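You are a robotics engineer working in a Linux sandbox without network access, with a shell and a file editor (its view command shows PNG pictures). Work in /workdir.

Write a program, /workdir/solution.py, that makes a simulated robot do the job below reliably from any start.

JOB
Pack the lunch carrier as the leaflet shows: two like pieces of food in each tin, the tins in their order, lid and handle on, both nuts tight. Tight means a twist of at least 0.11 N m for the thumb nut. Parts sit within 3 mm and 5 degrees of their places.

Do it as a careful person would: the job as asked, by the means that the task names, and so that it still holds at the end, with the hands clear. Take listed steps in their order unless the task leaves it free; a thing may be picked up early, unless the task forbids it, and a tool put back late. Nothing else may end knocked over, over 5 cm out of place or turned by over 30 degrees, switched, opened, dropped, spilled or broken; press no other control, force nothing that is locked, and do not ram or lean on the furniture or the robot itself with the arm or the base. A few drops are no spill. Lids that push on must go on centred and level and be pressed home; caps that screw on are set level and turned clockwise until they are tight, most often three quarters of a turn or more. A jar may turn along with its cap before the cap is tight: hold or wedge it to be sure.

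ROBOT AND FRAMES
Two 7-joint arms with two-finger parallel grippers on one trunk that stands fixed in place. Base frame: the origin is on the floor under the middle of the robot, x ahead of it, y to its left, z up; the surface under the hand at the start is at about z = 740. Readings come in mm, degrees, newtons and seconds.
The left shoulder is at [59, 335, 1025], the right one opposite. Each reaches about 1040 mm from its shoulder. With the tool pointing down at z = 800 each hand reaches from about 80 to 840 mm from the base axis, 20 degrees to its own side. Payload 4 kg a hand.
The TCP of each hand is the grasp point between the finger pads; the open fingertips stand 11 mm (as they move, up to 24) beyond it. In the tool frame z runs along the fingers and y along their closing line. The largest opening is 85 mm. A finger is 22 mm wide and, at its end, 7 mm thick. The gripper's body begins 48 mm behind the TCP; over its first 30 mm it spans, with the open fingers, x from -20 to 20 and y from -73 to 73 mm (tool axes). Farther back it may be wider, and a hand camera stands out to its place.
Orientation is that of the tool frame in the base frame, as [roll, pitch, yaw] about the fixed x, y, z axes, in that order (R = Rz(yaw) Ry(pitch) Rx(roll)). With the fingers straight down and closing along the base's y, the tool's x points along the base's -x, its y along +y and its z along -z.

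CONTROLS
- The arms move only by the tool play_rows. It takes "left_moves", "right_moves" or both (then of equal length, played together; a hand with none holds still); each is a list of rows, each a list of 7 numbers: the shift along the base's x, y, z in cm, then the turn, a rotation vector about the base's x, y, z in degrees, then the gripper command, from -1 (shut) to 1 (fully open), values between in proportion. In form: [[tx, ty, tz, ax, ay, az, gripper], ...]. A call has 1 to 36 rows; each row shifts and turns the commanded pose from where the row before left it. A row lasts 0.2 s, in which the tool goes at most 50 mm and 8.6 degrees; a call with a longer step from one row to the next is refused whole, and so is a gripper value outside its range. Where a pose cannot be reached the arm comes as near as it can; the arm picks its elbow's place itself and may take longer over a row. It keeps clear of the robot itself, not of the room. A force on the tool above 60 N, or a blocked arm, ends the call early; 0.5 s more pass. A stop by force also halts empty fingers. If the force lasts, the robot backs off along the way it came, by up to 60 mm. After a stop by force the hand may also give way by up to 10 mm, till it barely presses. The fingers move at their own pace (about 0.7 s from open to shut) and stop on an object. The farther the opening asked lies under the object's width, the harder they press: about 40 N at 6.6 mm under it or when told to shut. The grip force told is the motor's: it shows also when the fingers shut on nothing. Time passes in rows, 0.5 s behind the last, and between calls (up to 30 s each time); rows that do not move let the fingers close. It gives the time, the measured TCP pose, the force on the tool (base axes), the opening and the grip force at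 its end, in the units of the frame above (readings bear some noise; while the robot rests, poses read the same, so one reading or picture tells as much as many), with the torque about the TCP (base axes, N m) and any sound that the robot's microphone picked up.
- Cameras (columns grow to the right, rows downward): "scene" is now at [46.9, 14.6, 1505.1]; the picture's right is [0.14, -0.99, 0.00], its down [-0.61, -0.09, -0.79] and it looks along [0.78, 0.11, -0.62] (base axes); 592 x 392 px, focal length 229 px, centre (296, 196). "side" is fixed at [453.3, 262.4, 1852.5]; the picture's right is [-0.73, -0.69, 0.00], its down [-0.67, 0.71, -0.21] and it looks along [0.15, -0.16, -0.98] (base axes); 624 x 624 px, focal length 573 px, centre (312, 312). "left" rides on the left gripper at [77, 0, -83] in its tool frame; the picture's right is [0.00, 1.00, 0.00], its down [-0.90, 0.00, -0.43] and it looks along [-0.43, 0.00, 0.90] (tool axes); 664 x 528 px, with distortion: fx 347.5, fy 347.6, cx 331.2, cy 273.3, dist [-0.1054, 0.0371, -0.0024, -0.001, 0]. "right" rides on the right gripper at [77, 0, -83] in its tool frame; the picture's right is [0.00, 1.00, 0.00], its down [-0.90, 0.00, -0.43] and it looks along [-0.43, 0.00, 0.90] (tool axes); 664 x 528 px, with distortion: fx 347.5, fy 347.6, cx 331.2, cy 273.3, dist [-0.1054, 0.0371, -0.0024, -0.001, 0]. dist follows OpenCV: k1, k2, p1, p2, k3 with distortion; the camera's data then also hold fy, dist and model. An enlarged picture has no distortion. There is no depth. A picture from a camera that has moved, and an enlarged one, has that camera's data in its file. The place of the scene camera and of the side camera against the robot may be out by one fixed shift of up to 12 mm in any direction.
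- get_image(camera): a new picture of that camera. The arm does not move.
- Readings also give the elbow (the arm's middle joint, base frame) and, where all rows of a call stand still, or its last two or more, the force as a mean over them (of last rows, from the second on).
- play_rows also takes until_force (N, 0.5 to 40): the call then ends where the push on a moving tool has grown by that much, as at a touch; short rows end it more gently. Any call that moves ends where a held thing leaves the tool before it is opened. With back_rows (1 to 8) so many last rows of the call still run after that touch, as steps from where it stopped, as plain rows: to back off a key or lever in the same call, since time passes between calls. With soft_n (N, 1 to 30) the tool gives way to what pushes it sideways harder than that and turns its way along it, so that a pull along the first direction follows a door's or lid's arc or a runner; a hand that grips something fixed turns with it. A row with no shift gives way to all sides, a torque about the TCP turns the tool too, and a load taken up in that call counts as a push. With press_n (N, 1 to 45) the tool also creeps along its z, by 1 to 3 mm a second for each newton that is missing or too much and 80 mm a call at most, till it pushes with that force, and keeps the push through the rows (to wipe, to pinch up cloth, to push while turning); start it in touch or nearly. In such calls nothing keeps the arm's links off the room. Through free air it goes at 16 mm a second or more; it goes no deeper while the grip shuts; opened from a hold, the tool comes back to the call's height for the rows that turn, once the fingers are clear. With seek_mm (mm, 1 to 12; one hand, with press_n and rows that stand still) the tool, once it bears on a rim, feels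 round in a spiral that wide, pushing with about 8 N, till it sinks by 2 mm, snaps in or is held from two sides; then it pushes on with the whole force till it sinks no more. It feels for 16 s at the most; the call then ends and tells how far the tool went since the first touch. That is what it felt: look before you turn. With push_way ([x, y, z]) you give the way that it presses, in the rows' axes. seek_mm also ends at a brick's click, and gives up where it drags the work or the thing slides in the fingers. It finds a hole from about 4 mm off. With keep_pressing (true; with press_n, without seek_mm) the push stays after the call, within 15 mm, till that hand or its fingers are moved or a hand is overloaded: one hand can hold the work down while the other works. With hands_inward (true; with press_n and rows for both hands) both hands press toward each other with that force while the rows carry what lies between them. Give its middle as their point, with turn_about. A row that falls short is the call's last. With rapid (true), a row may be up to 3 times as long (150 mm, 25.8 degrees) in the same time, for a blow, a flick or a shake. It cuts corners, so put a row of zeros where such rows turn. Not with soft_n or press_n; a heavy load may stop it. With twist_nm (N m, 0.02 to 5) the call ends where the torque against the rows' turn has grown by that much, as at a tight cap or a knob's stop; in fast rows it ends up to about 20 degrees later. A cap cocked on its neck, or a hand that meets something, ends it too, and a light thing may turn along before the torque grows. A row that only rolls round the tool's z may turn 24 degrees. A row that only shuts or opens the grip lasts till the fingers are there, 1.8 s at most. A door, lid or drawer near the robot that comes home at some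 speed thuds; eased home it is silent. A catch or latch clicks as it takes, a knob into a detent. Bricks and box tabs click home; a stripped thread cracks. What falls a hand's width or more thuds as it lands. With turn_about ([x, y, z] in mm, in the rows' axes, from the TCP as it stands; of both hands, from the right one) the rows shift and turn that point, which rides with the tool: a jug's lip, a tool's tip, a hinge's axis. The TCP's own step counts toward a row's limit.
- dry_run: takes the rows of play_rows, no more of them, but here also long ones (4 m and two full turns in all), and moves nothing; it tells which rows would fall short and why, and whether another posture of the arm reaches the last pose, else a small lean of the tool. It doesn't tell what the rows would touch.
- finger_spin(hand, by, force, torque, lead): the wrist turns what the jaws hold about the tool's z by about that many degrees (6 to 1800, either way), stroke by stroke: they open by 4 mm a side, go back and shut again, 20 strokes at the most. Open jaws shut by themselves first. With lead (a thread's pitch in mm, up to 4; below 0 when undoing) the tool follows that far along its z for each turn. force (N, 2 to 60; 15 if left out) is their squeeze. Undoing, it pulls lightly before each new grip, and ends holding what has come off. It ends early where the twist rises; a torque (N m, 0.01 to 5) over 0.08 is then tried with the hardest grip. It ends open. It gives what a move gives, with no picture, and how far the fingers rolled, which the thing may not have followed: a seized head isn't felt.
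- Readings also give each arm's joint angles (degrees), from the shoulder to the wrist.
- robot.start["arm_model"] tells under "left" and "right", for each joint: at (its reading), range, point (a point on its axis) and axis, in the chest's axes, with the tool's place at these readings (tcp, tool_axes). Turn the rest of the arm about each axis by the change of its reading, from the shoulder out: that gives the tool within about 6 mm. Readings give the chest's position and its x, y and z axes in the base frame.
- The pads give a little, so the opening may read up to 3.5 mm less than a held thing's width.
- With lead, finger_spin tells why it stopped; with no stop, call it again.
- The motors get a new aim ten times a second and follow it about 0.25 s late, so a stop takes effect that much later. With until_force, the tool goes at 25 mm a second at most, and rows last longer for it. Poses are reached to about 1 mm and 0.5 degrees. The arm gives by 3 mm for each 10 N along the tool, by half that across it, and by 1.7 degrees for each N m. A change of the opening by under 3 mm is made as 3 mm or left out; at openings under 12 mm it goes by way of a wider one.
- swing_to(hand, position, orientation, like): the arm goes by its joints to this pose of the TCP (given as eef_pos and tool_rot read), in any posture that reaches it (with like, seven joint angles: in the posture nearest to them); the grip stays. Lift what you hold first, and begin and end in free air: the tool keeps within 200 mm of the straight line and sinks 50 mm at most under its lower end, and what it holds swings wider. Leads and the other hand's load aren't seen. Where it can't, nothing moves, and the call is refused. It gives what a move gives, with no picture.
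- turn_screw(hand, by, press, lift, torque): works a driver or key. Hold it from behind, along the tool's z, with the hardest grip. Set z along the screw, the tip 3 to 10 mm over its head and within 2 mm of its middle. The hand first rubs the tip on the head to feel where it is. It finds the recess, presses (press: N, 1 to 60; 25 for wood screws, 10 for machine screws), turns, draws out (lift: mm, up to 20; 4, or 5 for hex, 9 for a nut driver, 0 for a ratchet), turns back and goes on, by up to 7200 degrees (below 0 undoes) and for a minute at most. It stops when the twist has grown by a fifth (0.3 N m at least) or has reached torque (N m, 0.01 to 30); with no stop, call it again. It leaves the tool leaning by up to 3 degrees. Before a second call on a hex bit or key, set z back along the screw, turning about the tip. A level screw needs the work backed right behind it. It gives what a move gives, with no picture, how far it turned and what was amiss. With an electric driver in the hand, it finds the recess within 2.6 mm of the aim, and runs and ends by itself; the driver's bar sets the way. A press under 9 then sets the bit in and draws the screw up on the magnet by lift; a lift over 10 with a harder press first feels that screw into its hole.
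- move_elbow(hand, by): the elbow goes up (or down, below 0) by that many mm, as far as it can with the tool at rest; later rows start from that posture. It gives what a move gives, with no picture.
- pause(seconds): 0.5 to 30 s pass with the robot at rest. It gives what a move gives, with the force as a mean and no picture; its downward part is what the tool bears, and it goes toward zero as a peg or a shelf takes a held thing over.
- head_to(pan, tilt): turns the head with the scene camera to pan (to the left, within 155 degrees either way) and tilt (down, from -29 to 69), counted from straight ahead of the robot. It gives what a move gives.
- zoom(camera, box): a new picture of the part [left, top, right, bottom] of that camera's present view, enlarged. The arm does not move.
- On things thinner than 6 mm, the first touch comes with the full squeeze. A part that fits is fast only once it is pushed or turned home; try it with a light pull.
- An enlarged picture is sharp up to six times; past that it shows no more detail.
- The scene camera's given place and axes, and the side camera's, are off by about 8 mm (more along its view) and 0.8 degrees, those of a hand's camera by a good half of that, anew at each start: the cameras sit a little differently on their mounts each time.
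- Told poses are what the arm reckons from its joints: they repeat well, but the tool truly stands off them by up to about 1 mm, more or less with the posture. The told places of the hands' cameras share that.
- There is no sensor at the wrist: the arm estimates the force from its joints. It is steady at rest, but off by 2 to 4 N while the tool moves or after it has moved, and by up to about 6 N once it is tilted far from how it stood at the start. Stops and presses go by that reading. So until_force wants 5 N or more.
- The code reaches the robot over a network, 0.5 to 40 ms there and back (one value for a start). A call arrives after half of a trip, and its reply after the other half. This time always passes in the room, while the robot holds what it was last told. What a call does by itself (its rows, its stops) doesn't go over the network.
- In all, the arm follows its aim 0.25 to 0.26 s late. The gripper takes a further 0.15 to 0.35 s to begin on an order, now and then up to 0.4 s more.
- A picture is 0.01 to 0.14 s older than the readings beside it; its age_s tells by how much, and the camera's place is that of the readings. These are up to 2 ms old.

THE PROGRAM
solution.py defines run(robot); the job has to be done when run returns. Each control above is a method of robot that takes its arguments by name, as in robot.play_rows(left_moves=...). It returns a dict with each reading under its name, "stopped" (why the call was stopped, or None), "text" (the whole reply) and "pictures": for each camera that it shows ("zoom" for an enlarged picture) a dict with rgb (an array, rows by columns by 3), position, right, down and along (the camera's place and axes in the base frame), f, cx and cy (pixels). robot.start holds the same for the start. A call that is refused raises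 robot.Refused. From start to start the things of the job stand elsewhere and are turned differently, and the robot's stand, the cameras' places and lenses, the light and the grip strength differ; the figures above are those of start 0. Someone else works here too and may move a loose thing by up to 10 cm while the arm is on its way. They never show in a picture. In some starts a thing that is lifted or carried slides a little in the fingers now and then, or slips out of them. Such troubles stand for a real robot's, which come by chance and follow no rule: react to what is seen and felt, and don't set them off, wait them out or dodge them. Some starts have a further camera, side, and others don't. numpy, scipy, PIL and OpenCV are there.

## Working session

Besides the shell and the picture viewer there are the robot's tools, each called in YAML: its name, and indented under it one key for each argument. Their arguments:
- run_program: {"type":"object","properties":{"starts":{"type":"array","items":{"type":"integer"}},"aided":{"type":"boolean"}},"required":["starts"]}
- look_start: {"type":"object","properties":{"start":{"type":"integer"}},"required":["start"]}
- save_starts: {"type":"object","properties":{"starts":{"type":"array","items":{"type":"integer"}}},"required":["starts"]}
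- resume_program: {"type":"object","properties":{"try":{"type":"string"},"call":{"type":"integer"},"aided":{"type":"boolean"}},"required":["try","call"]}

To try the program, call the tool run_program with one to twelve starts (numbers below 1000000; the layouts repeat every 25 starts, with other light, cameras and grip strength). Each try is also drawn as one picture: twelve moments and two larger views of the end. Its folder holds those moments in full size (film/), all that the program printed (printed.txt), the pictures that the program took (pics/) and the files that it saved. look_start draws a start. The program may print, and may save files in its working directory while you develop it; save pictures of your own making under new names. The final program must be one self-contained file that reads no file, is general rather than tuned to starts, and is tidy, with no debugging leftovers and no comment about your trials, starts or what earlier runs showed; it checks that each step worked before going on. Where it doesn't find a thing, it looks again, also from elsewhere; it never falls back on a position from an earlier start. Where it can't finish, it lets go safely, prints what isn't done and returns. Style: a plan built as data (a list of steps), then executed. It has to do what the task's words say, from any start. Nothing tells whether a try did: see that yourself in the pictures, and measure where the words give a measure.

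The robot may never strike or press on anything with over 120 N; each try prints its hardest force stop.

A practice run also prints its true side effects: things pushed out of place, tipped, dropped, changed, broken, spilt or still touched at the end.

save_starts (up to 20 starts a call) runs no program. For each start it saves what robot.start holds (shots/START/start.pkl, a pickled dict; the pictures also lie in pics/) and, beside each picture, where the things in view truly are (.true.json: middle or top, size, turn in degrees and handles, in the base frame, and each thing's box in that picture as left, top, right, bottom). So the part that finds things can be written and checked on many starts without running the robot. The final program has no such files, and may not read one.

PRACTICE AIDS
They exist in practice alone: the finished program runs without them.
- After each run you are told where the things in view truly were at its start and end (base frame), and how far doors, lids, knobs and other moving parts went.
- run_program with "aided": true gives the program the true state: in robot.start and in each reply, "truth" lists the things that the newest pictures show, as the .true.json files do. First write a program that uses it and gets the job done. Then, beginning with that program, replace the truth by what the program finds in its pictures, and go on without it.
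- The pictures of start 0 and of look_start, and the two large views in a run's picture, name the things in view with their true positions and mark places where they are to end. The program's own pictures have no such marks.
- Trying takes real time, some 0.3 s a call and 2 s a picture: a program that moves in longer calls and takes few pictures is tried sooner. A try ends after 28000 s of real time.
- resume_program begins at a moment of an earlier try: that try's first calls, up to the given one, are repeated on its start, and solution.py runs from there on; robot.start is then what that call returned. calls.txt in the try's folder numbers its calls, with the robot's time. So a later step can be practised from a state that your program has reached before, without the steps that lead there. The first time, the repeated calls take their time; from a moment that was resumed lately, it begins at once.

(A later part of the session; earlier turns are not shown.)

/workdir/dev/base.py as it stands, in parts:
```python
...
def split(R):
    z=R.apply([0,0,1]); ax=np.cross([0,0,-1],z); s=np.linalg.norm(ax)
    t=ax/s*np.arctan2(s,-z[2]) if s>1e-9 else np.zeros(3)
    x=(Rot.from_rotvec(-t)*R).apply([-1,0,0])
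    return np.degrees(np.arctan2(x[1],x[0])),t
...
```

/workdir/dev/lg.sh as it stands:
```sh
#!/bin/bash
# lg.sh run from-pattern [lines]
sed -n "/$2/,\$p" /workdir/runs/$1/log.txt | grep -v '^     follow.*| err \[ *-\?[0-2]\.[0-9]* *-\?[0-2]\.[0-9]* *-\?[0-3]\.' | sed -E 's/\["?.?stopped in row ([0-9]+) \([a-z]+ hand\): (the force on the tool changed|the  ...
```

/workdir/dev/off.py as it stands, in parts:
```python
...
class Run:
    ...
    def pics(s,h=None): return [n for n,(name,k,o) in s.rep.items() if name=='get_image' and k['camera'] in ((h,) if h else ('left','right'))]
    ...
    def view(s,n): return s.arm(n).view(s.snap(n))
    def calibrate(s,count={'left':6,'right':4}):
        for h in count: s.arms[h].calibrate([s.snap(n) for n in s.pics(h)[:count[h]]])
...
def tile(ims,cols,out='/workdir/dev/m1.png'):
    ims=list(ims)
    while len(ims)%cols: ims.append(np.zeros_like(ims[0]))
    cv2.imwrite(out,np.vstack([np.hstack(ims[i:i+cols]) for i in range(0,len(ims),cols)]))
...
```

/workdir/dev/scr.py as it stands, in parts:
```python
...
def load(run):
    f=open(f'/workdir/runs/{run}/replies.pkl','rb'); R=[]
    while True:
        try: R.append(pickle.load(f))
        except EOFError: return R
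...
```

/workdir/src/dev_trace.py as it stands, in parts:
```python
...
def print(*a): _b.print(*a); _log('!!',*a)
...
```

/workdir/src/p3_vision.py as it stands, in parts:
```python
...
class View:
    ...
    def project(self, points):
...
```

```bash
cd /workdir && for r in 015 016 017 018 019; do echo "--- $r"; ls runs/${r}_start0 | tr '\n' ' '; wc -l runs/${r}_start0/log.txt; done; tail -16 runs/018_start0/log.txt | sed -E 's/ +/ /g' | cut -c1-230; echo; tail -22 runs/019_start0/log.txt | sed -E 's/ +/ /g' | cut -c1-200
```

```text
--- 015
calls.txt car0.pkl car0.png car2.pkl car2.png film film.png gre0.pkl gre0.png gre2.pkl gre2.png h2.pkl h2.png h5.pkl h5.png l2.pkl l2.png l3.pkl l3.png l4.pkl l4.png l5.pkl l5.png l6.pkl l6.png log.txt n0.pkl n0.png n1.pkl n1.png n2.pkl n2.png n3.pkl n3.png n4.pkl n4.png pics printed.txt red0.pkl red0.png red2.pkl red2.png sh5.pkl sh5.png sl6.pkl sl6.png sn4.pkl sn4.png solution.py yel0.pkl yel0.png yel2.pkl yel2.png 35 runs/015_start0/log.txt
--- 016
calls.txt film film.png log.txt n0.pkl n0.png n1.pkl n1.png n2.pkl n2.png n3.pkl n3.png n4.pkl n4.png n5.pkl n5.png pics printed.txt sn2.pkl sn2.png sn3.pkl sn3.png sn4.pkl sn4.png sn5.pkl sn5.png solution.py 14 runs/016_start0/log.txt
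--- 017
calls.txt film film.png log.txt m0.pkl m0.png m1.pkl m1.png m10.pkl m10.png m11.pkl m11.png m2.pkl m2.png m3.pkl m3.png m4.pkl m4.png m5.pkl m5.png m6.pkl m6.png m7.pkl m7.png m8.pkl m8.png m9.pkl m9.png n0.pkl n0.png n1.pkl n1.png n2.pkl n2.png n3.pkl n3.png pics printed.txt sn5.pkl sn5.png solution.py 16 runs/017_start0/log.txt
--- 018
calls.txt film film.png log.txt m.pkl m.png n0.pkl n0.png n1.pkl n1.png n10.pkl n10.png n11.pkl n11.png n12.pkl n12.png n13.pkl n13.png n14.pkl n14.png n15.pkl n15.png n16.pkl n16.png n17.pkl n17.png n18.pkl n18.png n19.pkl n19.png n2.pkl n2.png n20.pkl n20.png n21.pkl n21.png n22.pkl n22.png n23.pkl n23.png n24.pkl n24.png n25.pkl n25.png n26.pkl n26.png n27.pkl n27.png n28.pkl n28.png n29.pkl n29.png n3.pkl n3.png n30.pkl n30.png n31.pkl n31.png n32.pkl n32.png n33.pkl n33.png n4.pkl n4.png n5.pkl n5.png n6.pkl n6.png n7.pkl n7.png n8.pkl n8.png n9.pkl n9.png pics printed.txt sn5.pkl sn5.png solution.py 50 runs/018_start0/log.txt
--- 019
calls.txt film film.png log.txt n.pkl n.png pics printed.txt r.pkl r.png r2.pkl r2.png r3.pkl r3.png sn5.pkl sn5.png solution.py 48 runs/019_start0/log.txt
 34.0 [874.0, 890.0] -90.0 98.0 [-0.38, -0.18, -0.14] [-4.1, 5.2, 5.6] 126.2 25.0 19.2 []
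 31.0 [874.0, 890.0] -91.0 98.0 [-0.26, -0.08, -0.02] [-3.8, 4.7, 5.5] 122.4 25.0 18.6 []
 27.0 [874.0, 890.0] -91.0 97.0 [0.02, 0.03, -0.06] [-2.3, 4.5, 2.9] 118.5 25.0 18.4 []
 24.0 [874.0, 890.0] -91.0 96.0 [-0.01, 0.13, 0.02] [-0.7, 4.0, 3.0] 114.3 25.0 18.3 []
 24.0 [874.0, 890.0] -91.0 96.0 [0.27, -0.02, 0.05] [-1.2, 1.3, 3.4] 110.5 25.0 18.7 []
 24.0 [874.0, 890.0] -91.0 96.0 [-0.19, 0.18, 0.08] [0.8, 2.3, 3.6] 106.5 25.0 17.8 []
 24.0 [874.0, 890.0] -91.0 96.0 [-0.12, -0.04, 0.0] [-3.3, 1.4, 2.4] 102.2 24.6 17.2 []
 30.0 [874.0, 890.0] -91.0 96.0 [-0.28, 0.16, -0.02] [-2.1, 0.9, 3.0] 98.2 23.0 19.2 []
 26.0 [874.0, 890.0] -91.0 96.0 [-0.24, 0.04, 0.04] [-2.3, 0.9, 5.3] 94.2 23.0 18.7 []
 23.0 [874.0, 890.0] -92.0 95.0 [-0.03, 0.12, 0.16] [-2.5, -0.8, 3.6] 90.4 23.0 19.3 []
 23.0 [874.0, 890.0] -92.0 95.0 [-0.02, 0.11, 0.27] [-2.1, -0.4, 3.5] 86.8 23.8 20.5 []
 22.0 [874.0, 890.0] -93.0 94.0 [-0.19, -0.05, 0.24] [-1.9, -0.3, 2.4] 82.5 24.2 21.1 []
 21.0 [874.0, 890.0] -94.0 93.0 [-0.09, -0.09, 0.19] [-2.2, -1.6, 1.6] 78.6 24.6 22.4 []
 20.0 [874.0, 890.0] -95.0 92.0 [-0.22, 0.09, 0.16] [-0.3, 0.7, 1.7] 74.4 24.6 20.2 []
 19.0 [874.0, 890.0] -96.0 91.0 [0.04, 0.17, 0.27] [-1.5, -2.5, 1.7] 70.2 25.0 21.5 []
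 19.0 [874.0, 890.0] -97.0 91.0 [-0.28, 0.43, 0.29] [-0.7, -0.4, 1.2] 66.4 25.0 21.2 []

 [662.0, 110.0, 883.0] rel 230.0 [874.0, 891.0] [659.0, 187.0] -90.0 hd 2 [870.0, 938.0] T 0.19 [-4.6, 3.9, -1.2] 23.8 36.6 -109.7 563.5 
6 [0.15, 0.1, -0.11, 0.17, 0.24, 0.19] [662.0, 110.0, 883.0] rel 229.0 [874.0, 891.0] [659.0, 187.0] -89.0 hd 2 [870.0, 938.0] T 0.19 [-4.6, 3.9, -1.2] 23.8 36.6 -109.7 563.5 
 [655.0, 262.0, 884.0] rel 298.0 [876.0, 892.0] [658.0, 187.0] -88.0 hd 1 [870.0, 934.0] T 0.14 [0.8, 7.9, 18.7] 16.0 2.1 120.8 576.9 
 [655.0, 262.0, 884.0] rel 298.0 [876.0, 892.0] [658.0, 187.0] -88.0 hd 1 [870.0, 934.0] T 0.23 [-1.6, 9.1, 19.1] 15.6 1.0 111.1 578.2 
 [655.0, 262.0, 884.0] rel 298.0 [876.0, 892.0] [658.0, 187.0] -88.0 hd 1 [870.0, 934.0] T 0.15 [-1.5, 10.0, 18.4] 15.2 0.6 100.9 579.6 
 [655.0, 262.0, 884.0] rel 298.0 [876.0, 892.0] [658.0, 187.0] -88.0 hd 1 [870.0, 934.0] T 0.19 [1.8, 8.2, 18.5] 15.6 1.7 90.8 581.0 
 [655.0, 261.0, 884.0] rel 297.0 [876.0, 892.0] [658.0, 187.0] -88.0 hd 1 [870.0, 934.0] T 0.13 [4.8, 8.2, 16.6] 16.4 1.9 80.8 582.3 
 [654.0, 261.0, 884.0] rel 291.0 [876.0, 892.0] [657.0, 186.0] -88.0 hd 1 [870.0, 934.0] T 0.15 [6.5, 7.5, 13.2] 17.2 2.4 61.0 585.0 
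 [657.0, 256.0, 886.0] rel 288.0 [878.0, 895.0] [656.0, 181.0] -93.0 hd 3 [871.0, 937.0] T 0.36 [7.7, 6.2, 15.0] 17.2 2.6 51.1 586.4 
0 [0.14, 0.23, 0.15, 0.19, 0.13, 0.05, 0.15, 0.36] [657.0, 256.0, 886.0] rel 288.0 [878.0, 895.0] [656.0, 181.0] -93.0 hd 3 [871.0, 937.0] T 0.36 [7.7, 6.2, 15.0] 17.2 2.6 51.1 586.4 
 [657.0, 259.0, 884.0] rel 243.0 [876.0, 892.0] [662.0, 184.0] -87.0 hd 1 [870.0, 934.0] T 0.16 [3.9, 3.7, 5.7] 15.6 0.8 80.1 599.5 
 [662.0, 253.0, 886.0] rel 242.0 [878.0, 895.0] [661.0, 178.0] -92.0 hd 2 [871.0, 937.0] T 0.36 [5.5, 2.6, 9.5] 15.6 2.2 70.3 600.8 
 [664.0, 247.0, 889.0] rel 243.0 [880.0, 898.0] [659.0, 172.0] -98.0 hd 4 [872.0, 940.0] T 0.37 [4.5, 3.9, 10.4] 16.0 2.4 60.3 602.2 
1 [0.06, 0.0, 0.0, 0.03, 0.16, 0.36, 0.37] [664.0, 247.0, 889.0] rel 243.0 [880.0, 898.0] [659.0, 172.0] -98.0 hd 4 [872.0, 940.0] T 0.37 [4.5, 3.9, 10.4] 16.0 2.4 60.3 602.2 
 [655.0, 99.0, 883.0] rel 224.0 [875.0, 891.0] [663.0, 174.0] -97.0 hd 1 [870.0, 934.0] T 0.14 [-2.4, -3.2, 9.8] 15.2 2.3 -59.8 615.8 
 [655.0, 99.0, 883.0] rel 224.0 [875.0, 891.0] [664.0, 174.0] -97.0 hd 1 [870.0, 934.0] T 0.13 [-1.5, -5.3, 9.6] 14.8 1.5 -70.0 617.2 
 [655.0, 99.0, 883.0] rel 224.0 [875.0, 891.0] [664.0, 174.0] -97.0 hd 1 [870.0, 934.0] T 0.13 [-2.6, -3.9, 10.3] 14.8 0.9 -100.1 621.2 
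0 [0.14, 0.13, 0.03, 0.06, 0.13, 0.06, 0.11, 0.1] [655.0, 99.0, 883.0] rel 224.0 [875.0, 891.0] [664.0, 174.0] -97.0 hd 1 [870.0, 934.0] T 0.1 [-2.9, -3.1, 9.6] 14.4 0.1 -130.1 625.2 
 [670.0, 94.0, 885.0] rel 176.0 [876.0, 893.0] [639.0, 162.0] -67.0 hd 2 [872.0, 935.0] T 0.28 [-3.1, -0.4, 2.1] 16.0 2.6 -79.5 636.1 
 [665.0, 96.0, 885.0] rel 173.0 [876.0, 894.0] [640.0, 168.0] -74.0 hd 4 [872.0, 939.0] T 0.45 [-5.7, 1.2, 4.5] 16.4 3.0 -89.0 637.5 
 [661.0, 99.0, 886.0] rel 172.0 [877.0, 895.0] [645.0, 174.0] -83.0 hd 6 [872.0, 941.0] T 0.49 [-8.2, 5.3, 5.5] 16.4 3.7 -98.8 638.8 
1 [-0.03, 0.06, 0.28, 0.45, 0.49] [661.0, 99.0, 886.0] rel 172.0 [877.0, 895.0] [645.0, 174.0] -83.0 hd 6 [872.0, 941.0] T 0.49 [-8.2, 5.3, 5.5] 16.4 3.7 -98.8 638.8 
```

```bash
cd /workdir && export OMP_NUM_THREADS=1 && cat > dev/t11.py <<'EOF'
exec(open('/workdir/dev/off.py').read())
r=Run('022_start3'); r.calibrate()
ims=[]
for n in [n for n in r.pics('left') if 640<n<685][:8]:
    v=r.view(n); im=cv2.resize(v.rgb[...,::-1],None,fx=1.5,fy=1.5,interpolation=cv2.INTER_CUBIC)
    u,w=(v.project(np.array([593,128.5,888.]))*1.5).astype(int)
    im=im[w-130:w+130,u-150:u+150].copy(); cv2.putText(im,str(n),(5,20),0,.6,(0,255,255),2); ims.append(im)
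tile(ims,4)
EOF
python3 dev/t11.py
```

```text
(no output)
```

View /workdir/dev/m1.png

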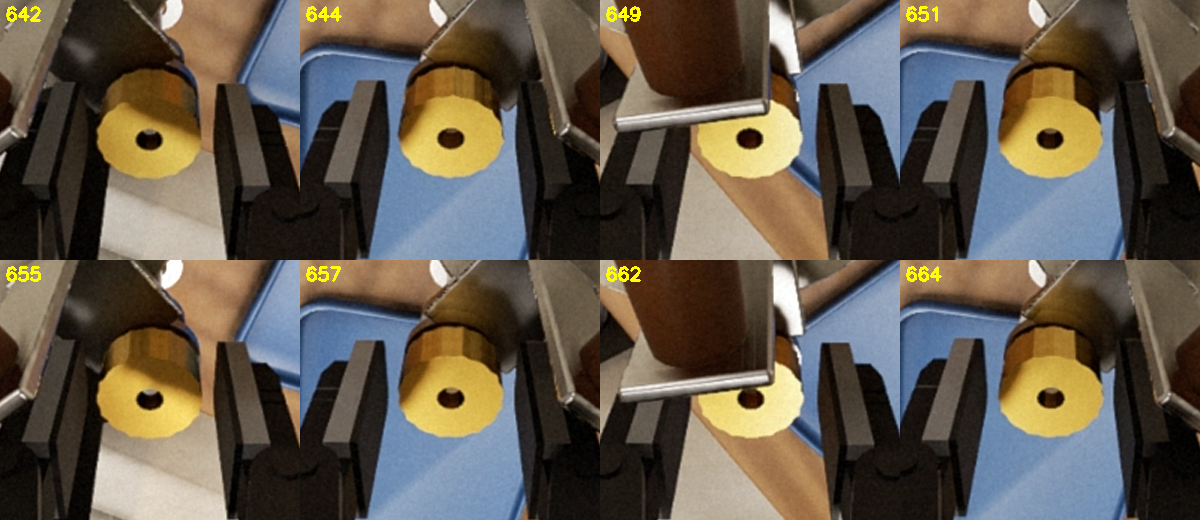

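```bash
cd /workdir && head -26 runs/019_start0/log.txt | sed -E 's/ +/ /g' | cut -c1-170; echo; head -34 runs/018_start0/log.txt | tail -22 | sed -E 's/ +/ /g' | cut -c1-170
```

```text
3 [631.0, 243.0, 888.0] rel 163.0 [880.0, 896.0] [631.0, 168.0] -91.0 hd 0 [871.0, 933.0] T 0.0 [-0.6, 1.1, 1.0] 23.0 19.4 50.0 205.9 
7 [631.0, 244.0, 887.0] rel 209.0 [879.0, 895.0] [630.0, 169.0] -91.0 hd 0 [871.0, 933.0] T -0.04 [-2.4, -1.1, -0.7] 23.0 19.1 49.9 225.2 
11 [631.0, 245.0, 886.0] rel 253.0 [878.0, 894.0] [630.0, 170.0] -91.0 hd 0 [871.0, 933.0] T -0.06 [-2.3, 1.8, 0.1] 23.0 19.3 49.6 244.6 
15 [631.0, 246.0, 885.0] rel 269.0 [877.0, 893.0] [629.0, 171.0] -91.0 hd 0 [871.0, 933.0] T -0.03 [-3.5, 4.2, 2.7] 25.0 18.7 50.1 265.8 
19 [638.0, 253.0, 884.0] rel 349.0 [876.0, 892.0] [630.0, 179.0] -96.0 hd 0 [871.0, 933.0] T 0.04 [-0.8, 4.6, 0.2] 23.0 17.5 51.1 286.7 
21 [646.0, 253.0, 888.0] rel 306.0 [879.0, 897.0] [653.0, 178.0] -88.0 hd 8 [873.0, 939.0] T 0.16 [3.2, 2.3, 0.9] 21.4 3.0 49.5 298.0 
 TRUE thumb nut [([632.0, 256.0, 884.0], -131.0, 0, [876.0, 892.0]), ([619.0, 49.0, 767.0], -23.0, 1, [759.0, 775.0])]
 TRUE thumb nut [([632.0, 256.0, 884.0], -131.0, 0, [876.0, 892.0]), ([541.0, 20.0, 748.0], -23.0, 0, [740.0, 756.0])]
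[631.0, 94.0, 916.0] [664.87 108.92 740. ]
B on [665.0, 108.0, 893.0] rel 9.0 [885.0, 901.0] [648.0, 182.0] -77.0 hd 0 [871.0, 933.0] T 0.05 [0.8, 0.2, -0.7] 23.0 18.8 -89.9 334.3 stopped in row 8 (left hand): the
3 [665.0, 109.0, 888.0] rel 15.0 [880.0, 896.0] [648.0, 182.0] -77.0 hd 0 [871.0, 933.0] T -0.02 [-3.4, 1.1, 1.2] 23.0 19.8 -130.3 355.2 
7 [665.0, 109.0, 887.0] rel 60.0 [879.0, 895.0] [649.0, 182.0] -77.0 hd 0 [871.0, 933.0] T 0.0 [2.0, 0.9, 2.2] 23.0 18.4 -130.0 375.7 
11 [665.0, 108.0, 886.0] rel 105.0 [878.0, 894.0] [649.0, 182.0] -77.0 hd 0 [871.0, 933.0] T -0.04 [-0.3, -1.2, 1.5] 23.0 17.2 -130.0 396.1 
15 [665.0, 108.0, 885.0] rel 150.0 [877.0, 893.0] [648.0, 182.0] -78.0 hd 0 [871.0, 933.0] T -0.08 [0.0, -3.4, 0.8] 23.0 18.6 -130.1 416.8 
19 [665.0, 108.0, 884.0] rel 168.0 [876.0, 892.0] [648.0, 181.0] -78.0 hd 0 [871.0, 933.0] T 0.0 [0.9, -2.6, 0.1] 25.0 18.5 -130.2 437.4 
21 [664.0, 108.0, 884.0] rel 15.0 [876.0, 892.0] [648.0, 181.0] -78.0 hd 0 [871.0, 933.0] T -0.02 [-0.2, -2.6, 0.0] 23.0 18.8 -130.4 448.4 
0 [0.06, -0.01, 0.05, 0.01, 0.01, 0.0, -0.06, -0.03] [664.0, 108.0, 884.0] rel 286.0 [876.0, 892.0] [648.0, 181.0] -78.0 hd 0 [871.0, 933.0] T -0.03 [2.9, -0.8, 1.9] 23.0
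1 [-0.07, -0.05, 0.02, 0.03, 0.02, -0.05, 0.06, 0.0] [664.0, 107.0, 884.0] rel 203.0 [875.0, 892.0] [648.0, 181.0] -78.0 hd 0 [871.0, 933.0] T 0.0 [2.3, -3.2, -1.6] 24.2 
2 [-0.01, -0.1, -0.06, -0.01, 0.02, -0.03, -0.01, 0.02] [665.0, 108.0, 884.0] rel 121.0 [876.0, 892.0] [649.0, 181.0] -77.0 hd 0 [871.0, 933.0] T 0.02 [-0.9, -2.3, -1.2] 
3 [-0.02, -0.05, -0.08, -0.08, -0.03, -0.05, 0.12, -0.08] [664.0, 107.0, 883.0] rel 42.0 [875.0, 891.0] [648.0, 180.0] -78.0 hd 0 [871.0, 933.0] T -0.08 [1.1, -1.6, -1.7]
4 [0.02, 0.01, -0.1, -0.1, 0.01, -0.07, 0.0, 0.02] [664.0, 107.0, 883.0] rel 331.0 [875.0, 891.0] [649.0, 181.0] -78.0 hd 0 [871.0, 934.0] T 0.02 [0.3, -2.9, -1.9] 23.0 3
 [665.0, 107.0, 883.0] rel 252.0 [875.0, 891.0] [649.0, 180.0] -78.0 hd 1 [870.0, 934.0] T 0.13 [1.1, -0.7, -2.1] 23.0 35.8 -119.9 548.0 
5 [0.05, 0.1, 0.02, -0.12, 0.0, 0.02, 0.13, 0.09] [664.0, 107.0, 883.0] rel 242.0 [875.0, 891.0] [648.0, 181.0] -78.0 hd 1 [870.0, 934.0] T 0.09 [-0.8, 0.9, -0.3] 23.0 36
 [665.0, 107.0, 883.0] rel 237.0 [875.0, 891.0] [649.0, 181.0] -78.0 hd 1 [870.0, 934.0] T 0.15 [-2.7, -1.6, -0.8] 25.0 33.1 -59.8 556.3 
 [665.0, 107.0, 883.0] rel 236.0 [875.0, 891.0] [649.0, 181.0] -78.0 hd 1 [870.0, 934.0] T 0.17 [0.6, 0.0, -3.1] 23.0 35.9 -89.8 560.8 
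 [663.0, 109.0, 883.0] rel 231.0 [875.0, 891.0] [651.0, 183.0] -81.0 hd 1 [870.0, 935.0] T 0.24 [-3.1, 1.8, -1.0] 23.0 36.3 -99.7 562.2 

12 [631.0, 244.0, 886.0] 73.0 [878.0, 894.0] -91.0 T 0.08 0.0 F [0.9, 2.0, -1.4] 23.0 16.7 50.1 296.9 0
13 [631.0, 244.0, 886.0] -8.0 [878.0, 894.0] -91.0 T 0.05 -0.07 F [0.0, -0.8, -0.1] 24.6 18.7 50.2 304.8 0
14 [631.0, 244.0, 885.0] -88.0 [877.0, 893.0] -90.0 T -0.08 0.07 F [-0.4, 0.3, -1.0] 25.0 17.3 50.1 313.1 0
15 [631.0, 244.0, 885.0] -168.0 [877.0, 893.0] -90.0 T -0.1 -0.08 F [0.8, -0.2, -1.8] 25.0 18.6 50.3 322.3 0
16 [631.0, 244.0, 885.0] 118.0 [877.0, 893.0] -90.0 T 0.01 -0.03 F [0.5, 1.6, -0.7] 23.0 20.0 50.2 330.4 0
17 [631.0, 244.0, 885.0] 38.0 [877.0, 893.0] -91.0 T 0.0 -0.05 F [-1.3, 0.2, 1.5] 24.6 18.2 50.3 338.5 0
18 [631.0, 244.0, 885.0] -43.0 [877.0, 893.0] -91.0 T -0.01 -0.18 F [-0.1, 0.5, -0.6] 25.0 19.2 49.9 346.1 0
19 [631.0, 244.0, 884.0] -122.0 [876.0, 892.0] -91.0 T -0.01 -0.02 F [1.0, -0.3, -0.8] 25.0 19.2 50.0 353.8 0
20 [631.0, 244.0, 884.0] 163.0 [876.0, 892.0] -90.0 T -0.01 -0.13 F [-0.2, 1.4, -0.9] 23.0 17.1 50.2 362.7 0
21 [631.0, 244.0, 884.0] 82.0 [876.0, 892.0] -91.0 T 0.09 -0.04 F [-1.1, 0.5, -1.9] 24.6 18.3 50.3 371.7 0
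22 [632.0, 244.0, 884.0] 2.0 [876.0, 892.0] -91.0 T 0.08 -0.05 F [-3.3, -1.3, -0.7] 25.0 18.8 50.0 379.4 0
23 [631.0, 244.0, 883.0] -77.0 [875.0, 891.0] -91.0 T 0.0 0.01 F [0.6, 3.8, -0.7] 25.0 18.3 50.4 387.2 0
24 [631.0, 244.0, 883.0] -152.0 [875.0, 891.0] -91.0 T -0.11 0.0 F [-1.7, 2.3, -0.4] 23.0 16.8 50.1 396.7 0
25 [631.0, 245.0, 883.0] 127.0 [875.0, 891.0] -91.0 T -0.08 -0.01 F [-2.1, 2.1, -1.5] 24.6 18.4 50.0 404.8 0
26 [632.0, 245.0, 883.0] 47.0 [875.0, 891.0] -91.0 T -0.03 -0.03 F [-2.1, 0.1, -0.5] 25.0 17.8 50.2 412.9 0
27 [632.0, 245.0, 883.0] -18.0 [875.0, 891.0] -91.0 T 0.03 0.02 F [-2.3, 1.2, 0.7] 23.0 17.7 49.9 421.6 0
28 [631.0, 246.0, 882.0] -101.0 [874.0, 890.0] -91.0 T -0.09 0.04 F [-2.5, 1.3, 0.4] 24.2 17.6 50.3 430.7 0
29 [634.0, 247.0, 882.0] -173.0 [874.0, 890.0] -93.0 T -0.02 0.0 F [-0.4, 1.2, -1.4] 25.0 19.4 50.3 439.5 0
30 [631.0, 247.0, 882.0] 118.0 [874.0, 890.0] -91.0 T -0.03 0.0 F [0.4, 2.3, -0.6] 23.0 18.2 50.5 448.0 0
31 [632.0, 248.0, 882.0] 29.0 [874.0, 890.0] -92.0 T -0.01 -0.04 F [-2.5, 1.8, 0.6] 23.0 18.0 50.4 456.5 0
32 [636.0, 248.0, 882.0] 22.0 [874.0, 890.0] -94.0 T 0.01 -0.02 F [-2.9, 2.6, -0.4] 24.2 15.9 50.0 465.9 0
33 [634.0, 253.0, 882.0] 24.0 [874.0, 890.0] -95.0 T 0.0 0.03 F [-1.2, -2.0, -0.6] 23.0 16.5 72.8 473.6 stopped in row 8 (left hand): 0
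```

```bash
cd /workdir && grep -n "twist_nm" runs/01[5-9]_start0/solution.py | cut -c1-260; echo; dev/lg.sh 022_start0 '== pack the kibbeh #151' 34; echo ....; dev/lg.sh 022_start0 '== pack the biscuit #200' 75 | tail -52
```

```text
runs/017_start0/solution.py:105:        o=b.rows(h,[[0,0,0,0,0,-8,b.grip[h]]]*10,twist_nm=0.15)
runs/018_start0/solution.py:105:        o=b.rows(h,[[0,0,0,0,0,-8,b.grip[h]]]*10,twist_nm=0.28)

== pack the kibbeh #151 t278.8 cpu24
 #152 l 280.0 n2 [ 579.5 102.4 1000.5] [-179.8 -0.5 -21.9] [-0.5 -1.6 -2.4] g 50.3 0.0 
 #153 l 282.9 n11 [ 609.3 -146.5 999.3] [179.8 -11.9 -29.9] [ 0.6 0.3 -0.5] g 56.6 0.0 
 #155 l 285.7 n11 [ 641.9 -168.3 815.6] [179.8 -12. -29.8] [ 0.5 -0.3 -1.5] g 56.6 0.0 
 approach <lambd v1 q0.94 [ 645.3 -170.6 744. ] y150.0 t0.0 d[-0.2 0.1 0 ][ 0 0 0.] | err [ 0.3 -0.6 0.5] yaw 80.0 ttilt 0
 approach <lambd v2 q0.96 [ 645.2 -170.5 744. ] y150.0 t0.0 d[ 0.1 0 0 ][0 0 0.] | err [ 0.2 -0.5 0.5] yaw 80.0 ttilt 0
 #157 l 290.9 n25 [ 641.8 -168. 765.6] [180. -12.2 -30.2] [-1. 1. 0.1] g 56.6 0.0 uf5 STOP23 the force on the tool changed
 #158 l 291.8 n2 [ 641.4 -168. 768.6] [-179.9 -12.2 -30.2] [-0.6 -0.8 -0.6] g 56.6 0.0 
 #159 l 293.9 n2 [ 640.9 -168.4 768.4] [-179.7 -12. -30.2] [-0.7 0.3 0.1] g 42.9 0.0 STOP2 the held thing left
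 #160 l 295.2 n4 [ 640.9 -168.5 793.7] [-179.7 -11.9 -30.2] [ 0.6 1.6 -1. ] g 40.2 0.1 
 look <lambd v1 q0.10 [ 645. -170.8 767.6] y150.0 t0.2 d[0 0 -0.1][ 0 0 0] | err [ 0 0.1 24.1] yaw 80.0 ttilt 1
 look <lambd v1 q0.32 [ 646.3 -171.5 760.7] y150.0 t0.2 d[0 0 -0.1][0 0 0.] | err [ 1.3 -0.6 17.2] yaw 80.0 ttilt 1
!! pack the kibbeh: the kibbeh is not in the hand
 #162 l 297.5 n8 [ 601.9 -133.5 1030.5] [-179.7 -11.9 -30.2] [ 1.7 0.8 -1.9] g 40.2 0.0 
 #163 l 301.4 n0 [ 429.5 480. 1019.8] [179.8 -0.1 0 ] [ 0.6 0.1 -1.9] g 40.2 0.0 
== pack the kibbeh #163 t301.4 cpu24
 #164 r 305.1 n12 [ 666.2 -158.3 999.5] [-179.8 0 29.8] [-0.6 0.2 -1.5] g 56.6 0.1 
 #166 r 307.9 n11 [ 644.1 -170.1 813.7] [179.7 0.2 30.2] [ 0.4 -0.7 -0.1] g 56.6 0.0 
 approach <lambd v1 q0.88 [ 645.2 -169.6 744. ] y-150.0 t0.0 d[-0.6 0.5 0 ][0 0 0.] | err [0.2 1.4 0.5] yaw -40.0 ttilt 1
 approach <lambd v2 q0.93 [ 644.9 -169.5 744. ] y-150.0 t0.0 d[ 0.1 -0.2 0 ][ 0 0 0.] | err [-0.1 1.5 0.5] yaw -40.0 ttilt 1
 #168 r 313.5 n25 [ 644.5 -169.6 762.9] [-179.9 0 30.2] [-0.9 -1.3 0.5] g 56.6 0.4 uf5 STOP25 the force on the tool changed
 #169 r 314.4 n2 [ 645. -169.6 765.4] [-179.9 0 29.7] [-0.3 -0.5 0.9] g 56.6 0.2 
 #170 r 315.8 n2 [ 645.1 -169.7 765.5] [-179.9 0 29.7] [-1.3 -0.7 0.9] g 42.1 1.5 
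 #171 r 317.1 n4 [ 644.7 -169.6 790.3] [-179.9 0 29.7] [ 0.5 -0.4 -1.2] g 42.1 1.3 
 look <lambd v1 q0.87 [ 644.6 -169.6 768.3] y-150.0 t0.1 d[ 0 0 2.9][0. 0 0.] | err [ 0.7 1.4 -0.2] yaw -40.0 ttilt 1
 look <lambd v1 q0.88 [ 644.6 -169.6 768.6] y-150.0 t0.1 d[ 0 0 1.2][ 0 0. 0] | err [0.7 1.4 0.1] yaw -40.0 ttilt 1
 #173 r 321.8 n20 [543.4 110.5 929.8] [-178.2 -10. -22.4] [-0.8 -1.2 1.1] g 42.1 0.9 
 look <lambd v1 q0.91 [547. 109.7 908.5] y158.0 t10.0 d[ 0 0 0.4][0 0 0.] | err [ 0.2 0.1 -2.6] yaw -40.0 ttilt 11
 look <lambd v1 q0.91 [547. 109.7 908.6] y158.0 t10.0 d[ 0 0. -0.5][0 0 0.] | err [ 0.2 0.1 -2.5] yaw -40.0 ttilt 11
 #175 r 324.4 n10 [632.2 82.9 857.5] [-177.8 -9.9 -22.5] [-0.5 -1.3 -1.5] g 42.1 0.4 
 look <lambd v1 q0.76 [635.8 82.3 836.3] y157.9 t10.0 d[ 0 0 0.1][0 0 0] | err [ 1. 0.6 -2.8] yaw -40.1 ttilt 11
 look <lambd v1 q0.76 [635.8 82.3 836.3] y157.9 t10.0 d[ 0 0 0.1][0 0 0] | err [ 1. 0.6 -2.8] yaw -40.1 ttilt 11
 aim shape v2 q0.78 [608.6 92.7 738.9] y67.9 t0.0 d[ 0 -0.1 -0.2][0 0 0.] | err [-0.4 0.7 -1.1] yaw -0.1 ttilt 0
 aim shape v2 q0.78 [608.6 92.7 738.9] y67.9 t0.0 d[0 0 0][0 0 0.] | err [-0.4 0.7 -1.1] yaw -0.1 ttilt 0
....
 inspect <lambd v1 q0.68 [584.6 104.6 831.2] y158.0 t0.0 d[-0.1 -0.4 0 ][0 0 0.] | err [2.6 2.6 0.2] yaw 20.0 ttilt 0
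 inspect shape v1 q0.80 [609.1 91.3 740.3] y67.9 t0.0 d[0.1 0 0.1][0 0 0.1] | err [ 0.1 -0.7 0.3] yaw -0.1 ttilt 0
!! pack the biscuit: the biscuit does not sit right
 #219 l 395.2 n4 [ 565.6 107. 1030.3] [-179.4 -1.3 -21.7] [ 0.3 0.3 -0.2] g 49.9 0.0 
 #220 l 397.9 n0 [ 429.3 480.1 1020.1] [179.9 -0.1 0.1] [ 0.6 -0.9 -0.5] g 49.9 0.1 
== pack the biscuit #220 t397.9 cpu28
 #221 l 402.1 n15 [583.6 104.9 999.7] [-179.9 0.3 -22.3] [ 0.1 -0.5 -1.5] g 56.2 0.0 
 #223 l 404.5 n9 [582.4 102.1 901.5] [179.9 -0.1 -22. ] [ 0 1. -1.6] g 56.2 0.0 
 approach <lambd v1 q0.64 [582.3 101.8 831.2] y157.9 t0.0 d[0 0.3 0 ][ 0 0 0.] | err [ 0.3 -0.2 0.2] yaw 19.9 ttilt 0
 approach <lambd v2 q0.71 [582.3 101.9 831.2] y157.9 t0.0 d[ 0 -0.2 0 ][ 0 0 0.] | err [ 0.3 -0.1 0.2] yaw 19.9 ttilt 0
 #225 l 409.8 n25 [582.6 101.9 850.6] [180. -0.1 -22. ] [-0.4 -0.2 0.3] g 56.2 0.1 uf5 STOP24 the force on the tool changed
 #226 l 410.7 n2 [582.4 101.9 853.8] [179.9 -0.1 -22. ] [ 1.1 0.1 -1.4] g 56.2 0.1 
 #227 l 412.0 n2 [582.4 102. 854. ] [179.9 -0.1 -22.5] [ 1.5 -0.1 -0.1] g 42.5 3.4 
 #228 l 413.3 n4 [582.5 102.3 878.1] [179.9 -0.1 -22.5] [-0.4 0.9 -1.9] g 42.5 3.7 
 look <lambd v1 q0.44 [582.4 102.4 853.9] y157.9 t0.1 d[ 0 0 1.5][ 0 0. 0] | err [ 0.4 -0.7 -0.6] yaw 19.9 ttilt 0
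 look <lambd v1 q0.49 [582.4 102.4 854.9] y157.9 t0.1 d[ 0 0 0.5][ 0 0. 0] | err [ 0.4 -0.7 0.4] yaw 19.9 ttilt 0
 #230 l 416.2 n11 [552.2 71.7 928.2] [-179.8 0 -22.3] [ 0.1 1. -0.4] g 42.5 3.6 
 look <lambd v1 q0.59 [552.1 71.9 904.9] y158.2 t0.4 d[0 0 0][0. 0 0.] | err [ 0.1 -1.2 0.4] yaw 20.2 ttilt 0
 look <lambd v1 q0.60 [552.1 71.9 904.7] y158.2 t0.4 d[ 0 0 0.7][ 0 0. 0] | err [ 0.1 -1.2 0.1] yaw 20.2 ttilt 0
 #232 l 418.1 n6 [582.4 102.5 898.1] [179.8 -0.2 -22.7] [-0.3 0.1 -1.6] g 42.5 3.5 
 look <lambd v1 q0.57 [582.3 102.5 874.8] y157.7 t0.0 d[0 0 0][ 0 0 0] | err [ 0.3 -0.5 0.3] yaw 19.7 ttilt 0
 look <lambd v1 q0.58 [582.3 102.5 874.5] y157.7 t0.0 d[ 0 0 0.7][ 0 0. 0] | err [ 0.3 -0.5 0 ] yaw 19.7 ttilt 0
 aim shape v2 q0.80 [609.2 91.3 740.1] y67.8 t0.0 d[ 0.5 -0.1 -0.6][ 0 0 0.] | err [ 0.2 -0.7 0.1] yaw -0.2 ttilt 0
 aim shape v2 q0.80 [609.2 91.3 740.1] y67.8 t0.0 d[ 0 0. 0][ 0 0 0.] | err [ 0.2 -0.7 0.1] yaw -0.2 ttilt 0
 #234 l 421.0 n11 [582.3 101.8 854.3] [179.8 -0.1 -22.7] [0.3 0 0.8] g 42.5 3.5 uf6 
 #235 l 422.4 n2 [582.2 102. 855.3] [179.8 -0.1 -22.7] [ 0 -0.4 0.6] g 49.9 0.1 
 #236 l 424.7 n9 [570.1 108.1 961. ] [179.8 -0.1 -22.7] [-0.5 -1.2 -0.3] g 49.9 0.1 
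 inspect <lambd v1 q0.68 [581.9 102.2 831.1] y157.7 t0.0 d[ 0.4 -0.3 0 ][ 0 0 0] | err [-0.1 -0.8 0.1] yaw 19.7 ttilt 0
 inspect shape v1 q0.80 [609.3 91.4 740. ] y67.9 t0.0 d[ 0.1 0 -0.1][0 0 0.1] | err [ 0.3 -0.6 0 ] yaw -0.1 ttilt 0
== pack the biscuit #237 t424.7 cpu29
 #238 l 428.3 n14 [ 429. 478.8 1020.5] [179.9 0.2 0 ] [-0.3 0.8 -1.7] g 49.9 0.2 
 #239 r 431.6 n12 [ 643.4 -247. 999.7] [179.9 -5.9 44.7] [-2.1 0.1 -0.4] g 56.6 0.1 
 #241 r 434.4 n11 [ 643. -245.7 814. ] [179.9 -5.8 45.2] [ 0.2 -0.5 -1.1] g 56.6 0.0 
 approach <lambd v1 q0.08 [ 651.4 -242.3 744. ] y-135.0 t0.0 d[0.3 0.5 0 ][0 0 0.] | err [ 20.4 -48.3 0 ] yaw -66.0 ttilt 0
!! pack the biscuit: the biscuit has been moved
 #243 r 436.6 n8 [ 642.6 -245.4 1030.7] [179.8 -5.9 45.2] [-1.9 0.5 -0.6] g 56.6 0.0 
 #244 r 439.0 n0 [ 449.3 -380.2 1019.5] [180. 0.1 -0.3] [-1.4 0.4 0.3] g 56.6 0.0 
== pack the biscuit #244 t439.0 cpu29
 #245 r 441.8 n11 [ 666.5 -231.6 1000.5] [-179.9 0.1 30.2] [-1.7 -0.7 -1. ] g 56.6 0.0 
 follow <lambd v1 q0.00 [ 637.4 -240.6 744. ] y-135.0 t0.0 d[0. 0 0.][ 0 0. 0] | err [ 16.4 -84.6 0 ] yaw -66.0 ttilt 0
 #247 r 444.4 n8 [ 644.2 -148. 999.7] [179.8 -0.2 15. ] [-1.6 0.4 -1.5] g 56.6 0.1 
 #249 r 447.2 n11 [ 620.2 -154.8 814.9] [-179.8 -0.1 15. ] [-0.9 0 -0.8] g 56.6 0.1 
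 approach <lambd v1 q0.81 [ 620.7 -154.9 744. ] y-165.0 t0.0 d[-0.1 0.6 0 ][0 0 0.] | err [-0.3 1.1 0 ] yaw 84.0 ttilt 0
 approach <lambd v2 q0.86 [ 620.6 -154.6 744. ] y-165.0 t0.0 d[ 0.1 -0.3 0 ][0 0 0.] | err [-0.4 1.4 0 ] yaw 84.0 ttilt 0
 #251 r 452.4 n25 [ 620.4 -154.1 762.9] [-179.8 -0.1 15. ] [0.6 0.6 1.5] g 56.6 0.1 uf5 STOP23 the force on the tool changed
 #252 r 453.3 n2 [ 621.3 -154.7 765.5] [179.7 0 15. ] [ 0.3 0.4 -0.8] g 56.6 0.0 
 #253 r 454.7 n2 [ 621.3 -154.7 765.6] [179.7 0 15. ] [-0.6 -0.4 0.2] g 42.5 1.2 
 #254 r 456.0 n4 [ 620.7 -155.1 790. ] [179.7 0 15. ] [ 0.7 -0.4 -1. ] g 42.5 1.4 
 look <lambd v1 q0.68 [ 620. -155.2 765.7] y-165.0 t0.1 d[0. 0 0.7][0 0 0.] | err [ 0 0.7 -2.8] yaw 84.0 ttilt 0
 look <lambd v1 q0.72 [ 620. -155.2 767.6] y-165.0 t0.1 d[0. 0 0.6][ 0 0. 0] | err [ 0 0.8 -0.9] yaw 84.0 ttilt 0
 #256 r 460.4 n19 [528.1 66.2 930.1] [-178.3 -9.8 -22. ] [-0.7 -0.1 2.5] g 42.5 1.4 
 look <lambd v1 q0.51 [531.3 65.8 908.1] y158.0 t9.9 d[0. 0 0.2][0. 0 0.] | err [ 0.4 1.1 -1.1] yaw 83.0 ttilt 10
```

```bash
cd /workdir && dev/lg.sh 022_start12 '== pack the kibbeh #172' 26; echo ....; dev/lg.sh 022_start0 '== pack the nut #471' 24; python3 - <<'EOF'
import sys; sys.path.insert(0,'/workdir/dev')
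from scr import *
for run,ns,w in (('022_start12',range(180,188),'kibbeh'),('022_start0',range(478,485),'nut')):
    for n,name,k,o in load(run):
        if n in ns:
            print(n,name,[(t['centre'],t['tilt']) for t in o.get('truth') or [] if w in t['name']] if name=='get_image' else [l for l in o['text'].split('\n') if not l.startswith(('left','right','time','chest','head'))])
EOF
```

```text
== pack the kibbeh #172 t305.6 cpu26
 #173 l 306.8 n2 [ 633. 144. 1000.4] [-180. -0.1 -18.4] [-1. 1. -1.3] g 49.6 0.1 
 #174 l 309.7 n11 [643.9 -87.9 999. ] [-179.9 -11.6 -30. ] [ 0.2 -0.6 -1.3] g 56.7 0.0 
 #176 l 312.4 n11 [ 665.9 -100.3 814.4] [179.9 -12.3 -29.9] [ 0.1 -0.4 -1.6] g 56.7 0.0 
 approach <lambd v1 q0.94 [ 668.8 -102.8 744. ] y150.0 t0.0 d[ 0.4 -0.4 0 ][ 0 0 0.] | err [-0.2 0.2 0.5] yaw 77.0 ttilt 0
 approach <lambd v2 q0.96 [ 668.8 -103. 744. ] y150.0 t0.0 d[-0.1 0.1 0 ][ 0 0 0] | err [-0.2 0 0.5] yaw 77.0 ttilt 0
 #178 l 317.8 n25 [ 664.3 -101.2 766. ] [180. -12.3 -29.9] [-1.4 -0.4 -0.6] g 56.7 0.6 uf5 STOP24 the force on the tool changed
 #179 l 318.9 n2 [ 664.2 -100.5 768.4] [-179.9 -11.6 -30. ] [ 0.1 -0.2 -0.9] g 56.7 0.0 
 #180 l 320.2 n2 [ 664.3 -100.5 768.9] [-179.9 -11.6 -30. ] [ 0 -0.2 -1.1] g 41.5 1.5 
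 #181 l 321.5 n4 [ 664.4 -100.4 793.9] [-179.9 -11.6 -30. ] [-0.3 -0.6 -1.9] g 41.5 1.8 
 look <lambd v1 q0.86 [ 668.9 -103. 768.9] y150.0 t0.0 d[ 0 0 1.1][ 0 0. 0] | err [-0.1 0 0.4] yaw 77.0 ttilt 0
 look <lambd v1 q0.87 [ 668.7 -102.9 769.3] y150.0 t0.0 d[ 0 0 0.6][ 0 0. 0] | err [-0.3 0.1 0.8] yaw 77.0 ttilt 0
 #183 l 325.2 n19 [546.7 164.1 987.7] [177.9 -2. -19. ] [ 0 -0.6 -0.8] g 40.9 0.1 ['heard: thud, thud', 'stopped in row 16 (left hand): the held thing left the tool; the 
!! pack the kibbeh: the left arm stopped in row 16 (left hand): the held thing left the tool; the commanded pose is now the measured one
 #184 l 326.2 n2 [ 546.3 163.9 1000.1] [177.9 -2. -19. ] [ 0 0.4 -0.8] g 40.9 0.1 
 look <lambd v1 q0.01 [546.9 162.7 974.8] y160.5 t9.8 d[0. 0 0.2][0 0 0.] | err [-83.8 17.4 184.1] yaw 56.5 ttilt 0
 look <lambd v1 q0.05 [547. 162.4 967.3] y160.5 t9.8 d[0 0 -0.3][0 0 0.] | err [-83.8 17.1 176.6] yaw 56.5 ttilt 0
== pack the kibbeh #185 t326.2 cpu27
!! pack the kibbeh: no hand can take the kibbeh
 #186 l 327.2 n2 [ 546.9 164. 1030.4] [177.9 -2.1 -19. ] [-0.4 -0.1 -0.9] g 40.9 0.0 
 #187 l 329.5 n0 [ 430.2 480.1 1020. ] [179.8 -0.1 -0.1] [-0.3 -0.4 -1. ] g 40.9 0.0 
== pack the kibbeh #187 t329.5 cpu27
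!! pack the kibbeh: no hand can take the kibbeh
== pack the kibbeh #187 t329.5 cpu27
!! pack the kibbeh: no hand can take the kibbeh
!! Not done: pack the kibbeh; pack the yellow tin; pack the biscuit; pack the biscuit; pack the lid; pack the handle; pack the nut; run the first nut down; pack the nut; 
....
== pack the nut #471 t742.9 cpu37
 #472 l 744.6 n5 [ 634.4 163. 1001. ] [179.7 0.1 -70.4] [-1. 0.4 -2.5] g 33.5 0.1 
 #473 l 748.5 n15 [632.7 337.9 999.3] [179.9 -22.4 0 ] [ 1.9 1. -1.8] g 42.5 0.0 
 #475 l 751.5 n12 [699.8 338.5 813.7] [-180. -21.9 0 ] [0.2 1.3 0 ] g 42.5 0.0 
 approach nut_sh v1 q0.90 [706. 337.4 740. ] y180.0 t0.0 d[0.4 0.6 0 ][ 0 0 0] | err [0 -0.6 0 ] yaw -57.0 ttilt 0
 approach nut_sh v2 q0.93 [706. 337.5 740. ] y180.0 t0.0 d[-0.1 -0.1 0 ][ 0 0 0] | err [ 0 -0.5 0 ] yaw -57.0 ttilt 0
 #477 l 754.5 n12 [700.3 336.7 767.6] [179.9 -21.9 0 ] [ 0.7 2.1 -0.6] g 42.5 0.1 uf7 
 #478 l 756.3 n2 [700.2 336.6 767.6] [179.9 -21.9 0 ] [ 0.5 2.5 -0.2] g 24.6 19.2 
 #479 l 757.6 n4 [700. 336.4 792.9] [179.9 -21.9 0 ] [ 1.8 2.7 -0.7] g 24.6 19.0 
 look nut_sh v1 q0.76 [706. 336.4 765.6] y-180.0 t0.3 d[-0.2 0 0.3][0 -0.2 0 ] | err [ 0 -0.6 0.6] yaw -58.0 ttilt 0
 look nut_sh v1 q0.78 [706.3 336.4 767.4] y-180.0 t1.0 d[-0.1 0 -0.3][0 0.1 0 ] | err [ 0.4 -0.6 2.4] yaw -58.0 ttilt 0
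 #481 l 760.5 n19 [641.8 195.6 999.8] [-179.8 -20.7 16.6] [ 0.9 1. -1.4] g 20.3 0.1 ['heard: thud', 'stopped in row 11 (left hand): the held thing left the tool; the comm
!! pack the nut: the left arm stopped in row 11 (left hand): the held thing left the tool; the commanded pose is now the measured one
 look nut_sh v1 q0.09 [647.1 197.3 972.4] y-163.2 t1.5 d[-0.1 0.1 0 ][0 0 0] | err [12.3 34.3 96.4] yaw -34.2 ttilt 0
 look nut_sh v1 q0.10 [646.4 197.2 973.8] y-163.2 t7.4 d[-0.1 0 0 ][ 0 0 0.] | err [12.4 34.4 97.7] yaw -34.2 ttilt 0
== pack the nut #482 t760.5 cpu38
!! pack the nut: no hand can take the nut
 #483 l 761.6 n2 [ 641.9 196.2 1030.4] [-179.9 -20.7 16.7] [ 1.3 0.3 -3.4] g 20.3 0.1 
 #484 l 767.0 n0 [ 430.2 479.6 1020.8] [179.9 0.2 0.2] [-0.4 0.9 -1.4] g 20.3 0.1 
== pack the nut #484 t767.0 cpu38
!! pack the nut: no hand can take the nut
== pack the nut #484 t767.0 cpu38
!! pack the nut: no hand can take the nut
!! Not done: pack the nut; tighten the second nut; tighten the first nut; try the second nut again; take the hands away
180 play_rows []
181 play_rows []
182 get_image [([633.0, 144.0, 804.0], 0), ([669.0, -103.0, 782.0], 0)]
183 play_rows ['heard: thud, thud', 'stopped in row 16 (left hand): the held thing left the tool; the commanded pose is now the measured one']
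184 play_rows []
185 get_image [([633.0, 145.0, 804.0], 0), ([521.0, 123.0, 758.0], 106)]
186 play_rows []
187 swing_to []
478 play_rows []
479 play_rows []
480 get_image [([706.0, 337.0, 773.0], 0), ([635.0, 163.0, 884.0], 0)]
481 play_rows ['heard: thud', 'stopped in row 11 (left hand): the held thing left the tool; the commanded pose is now the measured one']
482 get_image [([672.0, 255.0, 748.0], 0), ([635.0, 163.0, 884.0], 0)]
483 play_rows []
484 swing_to []
```

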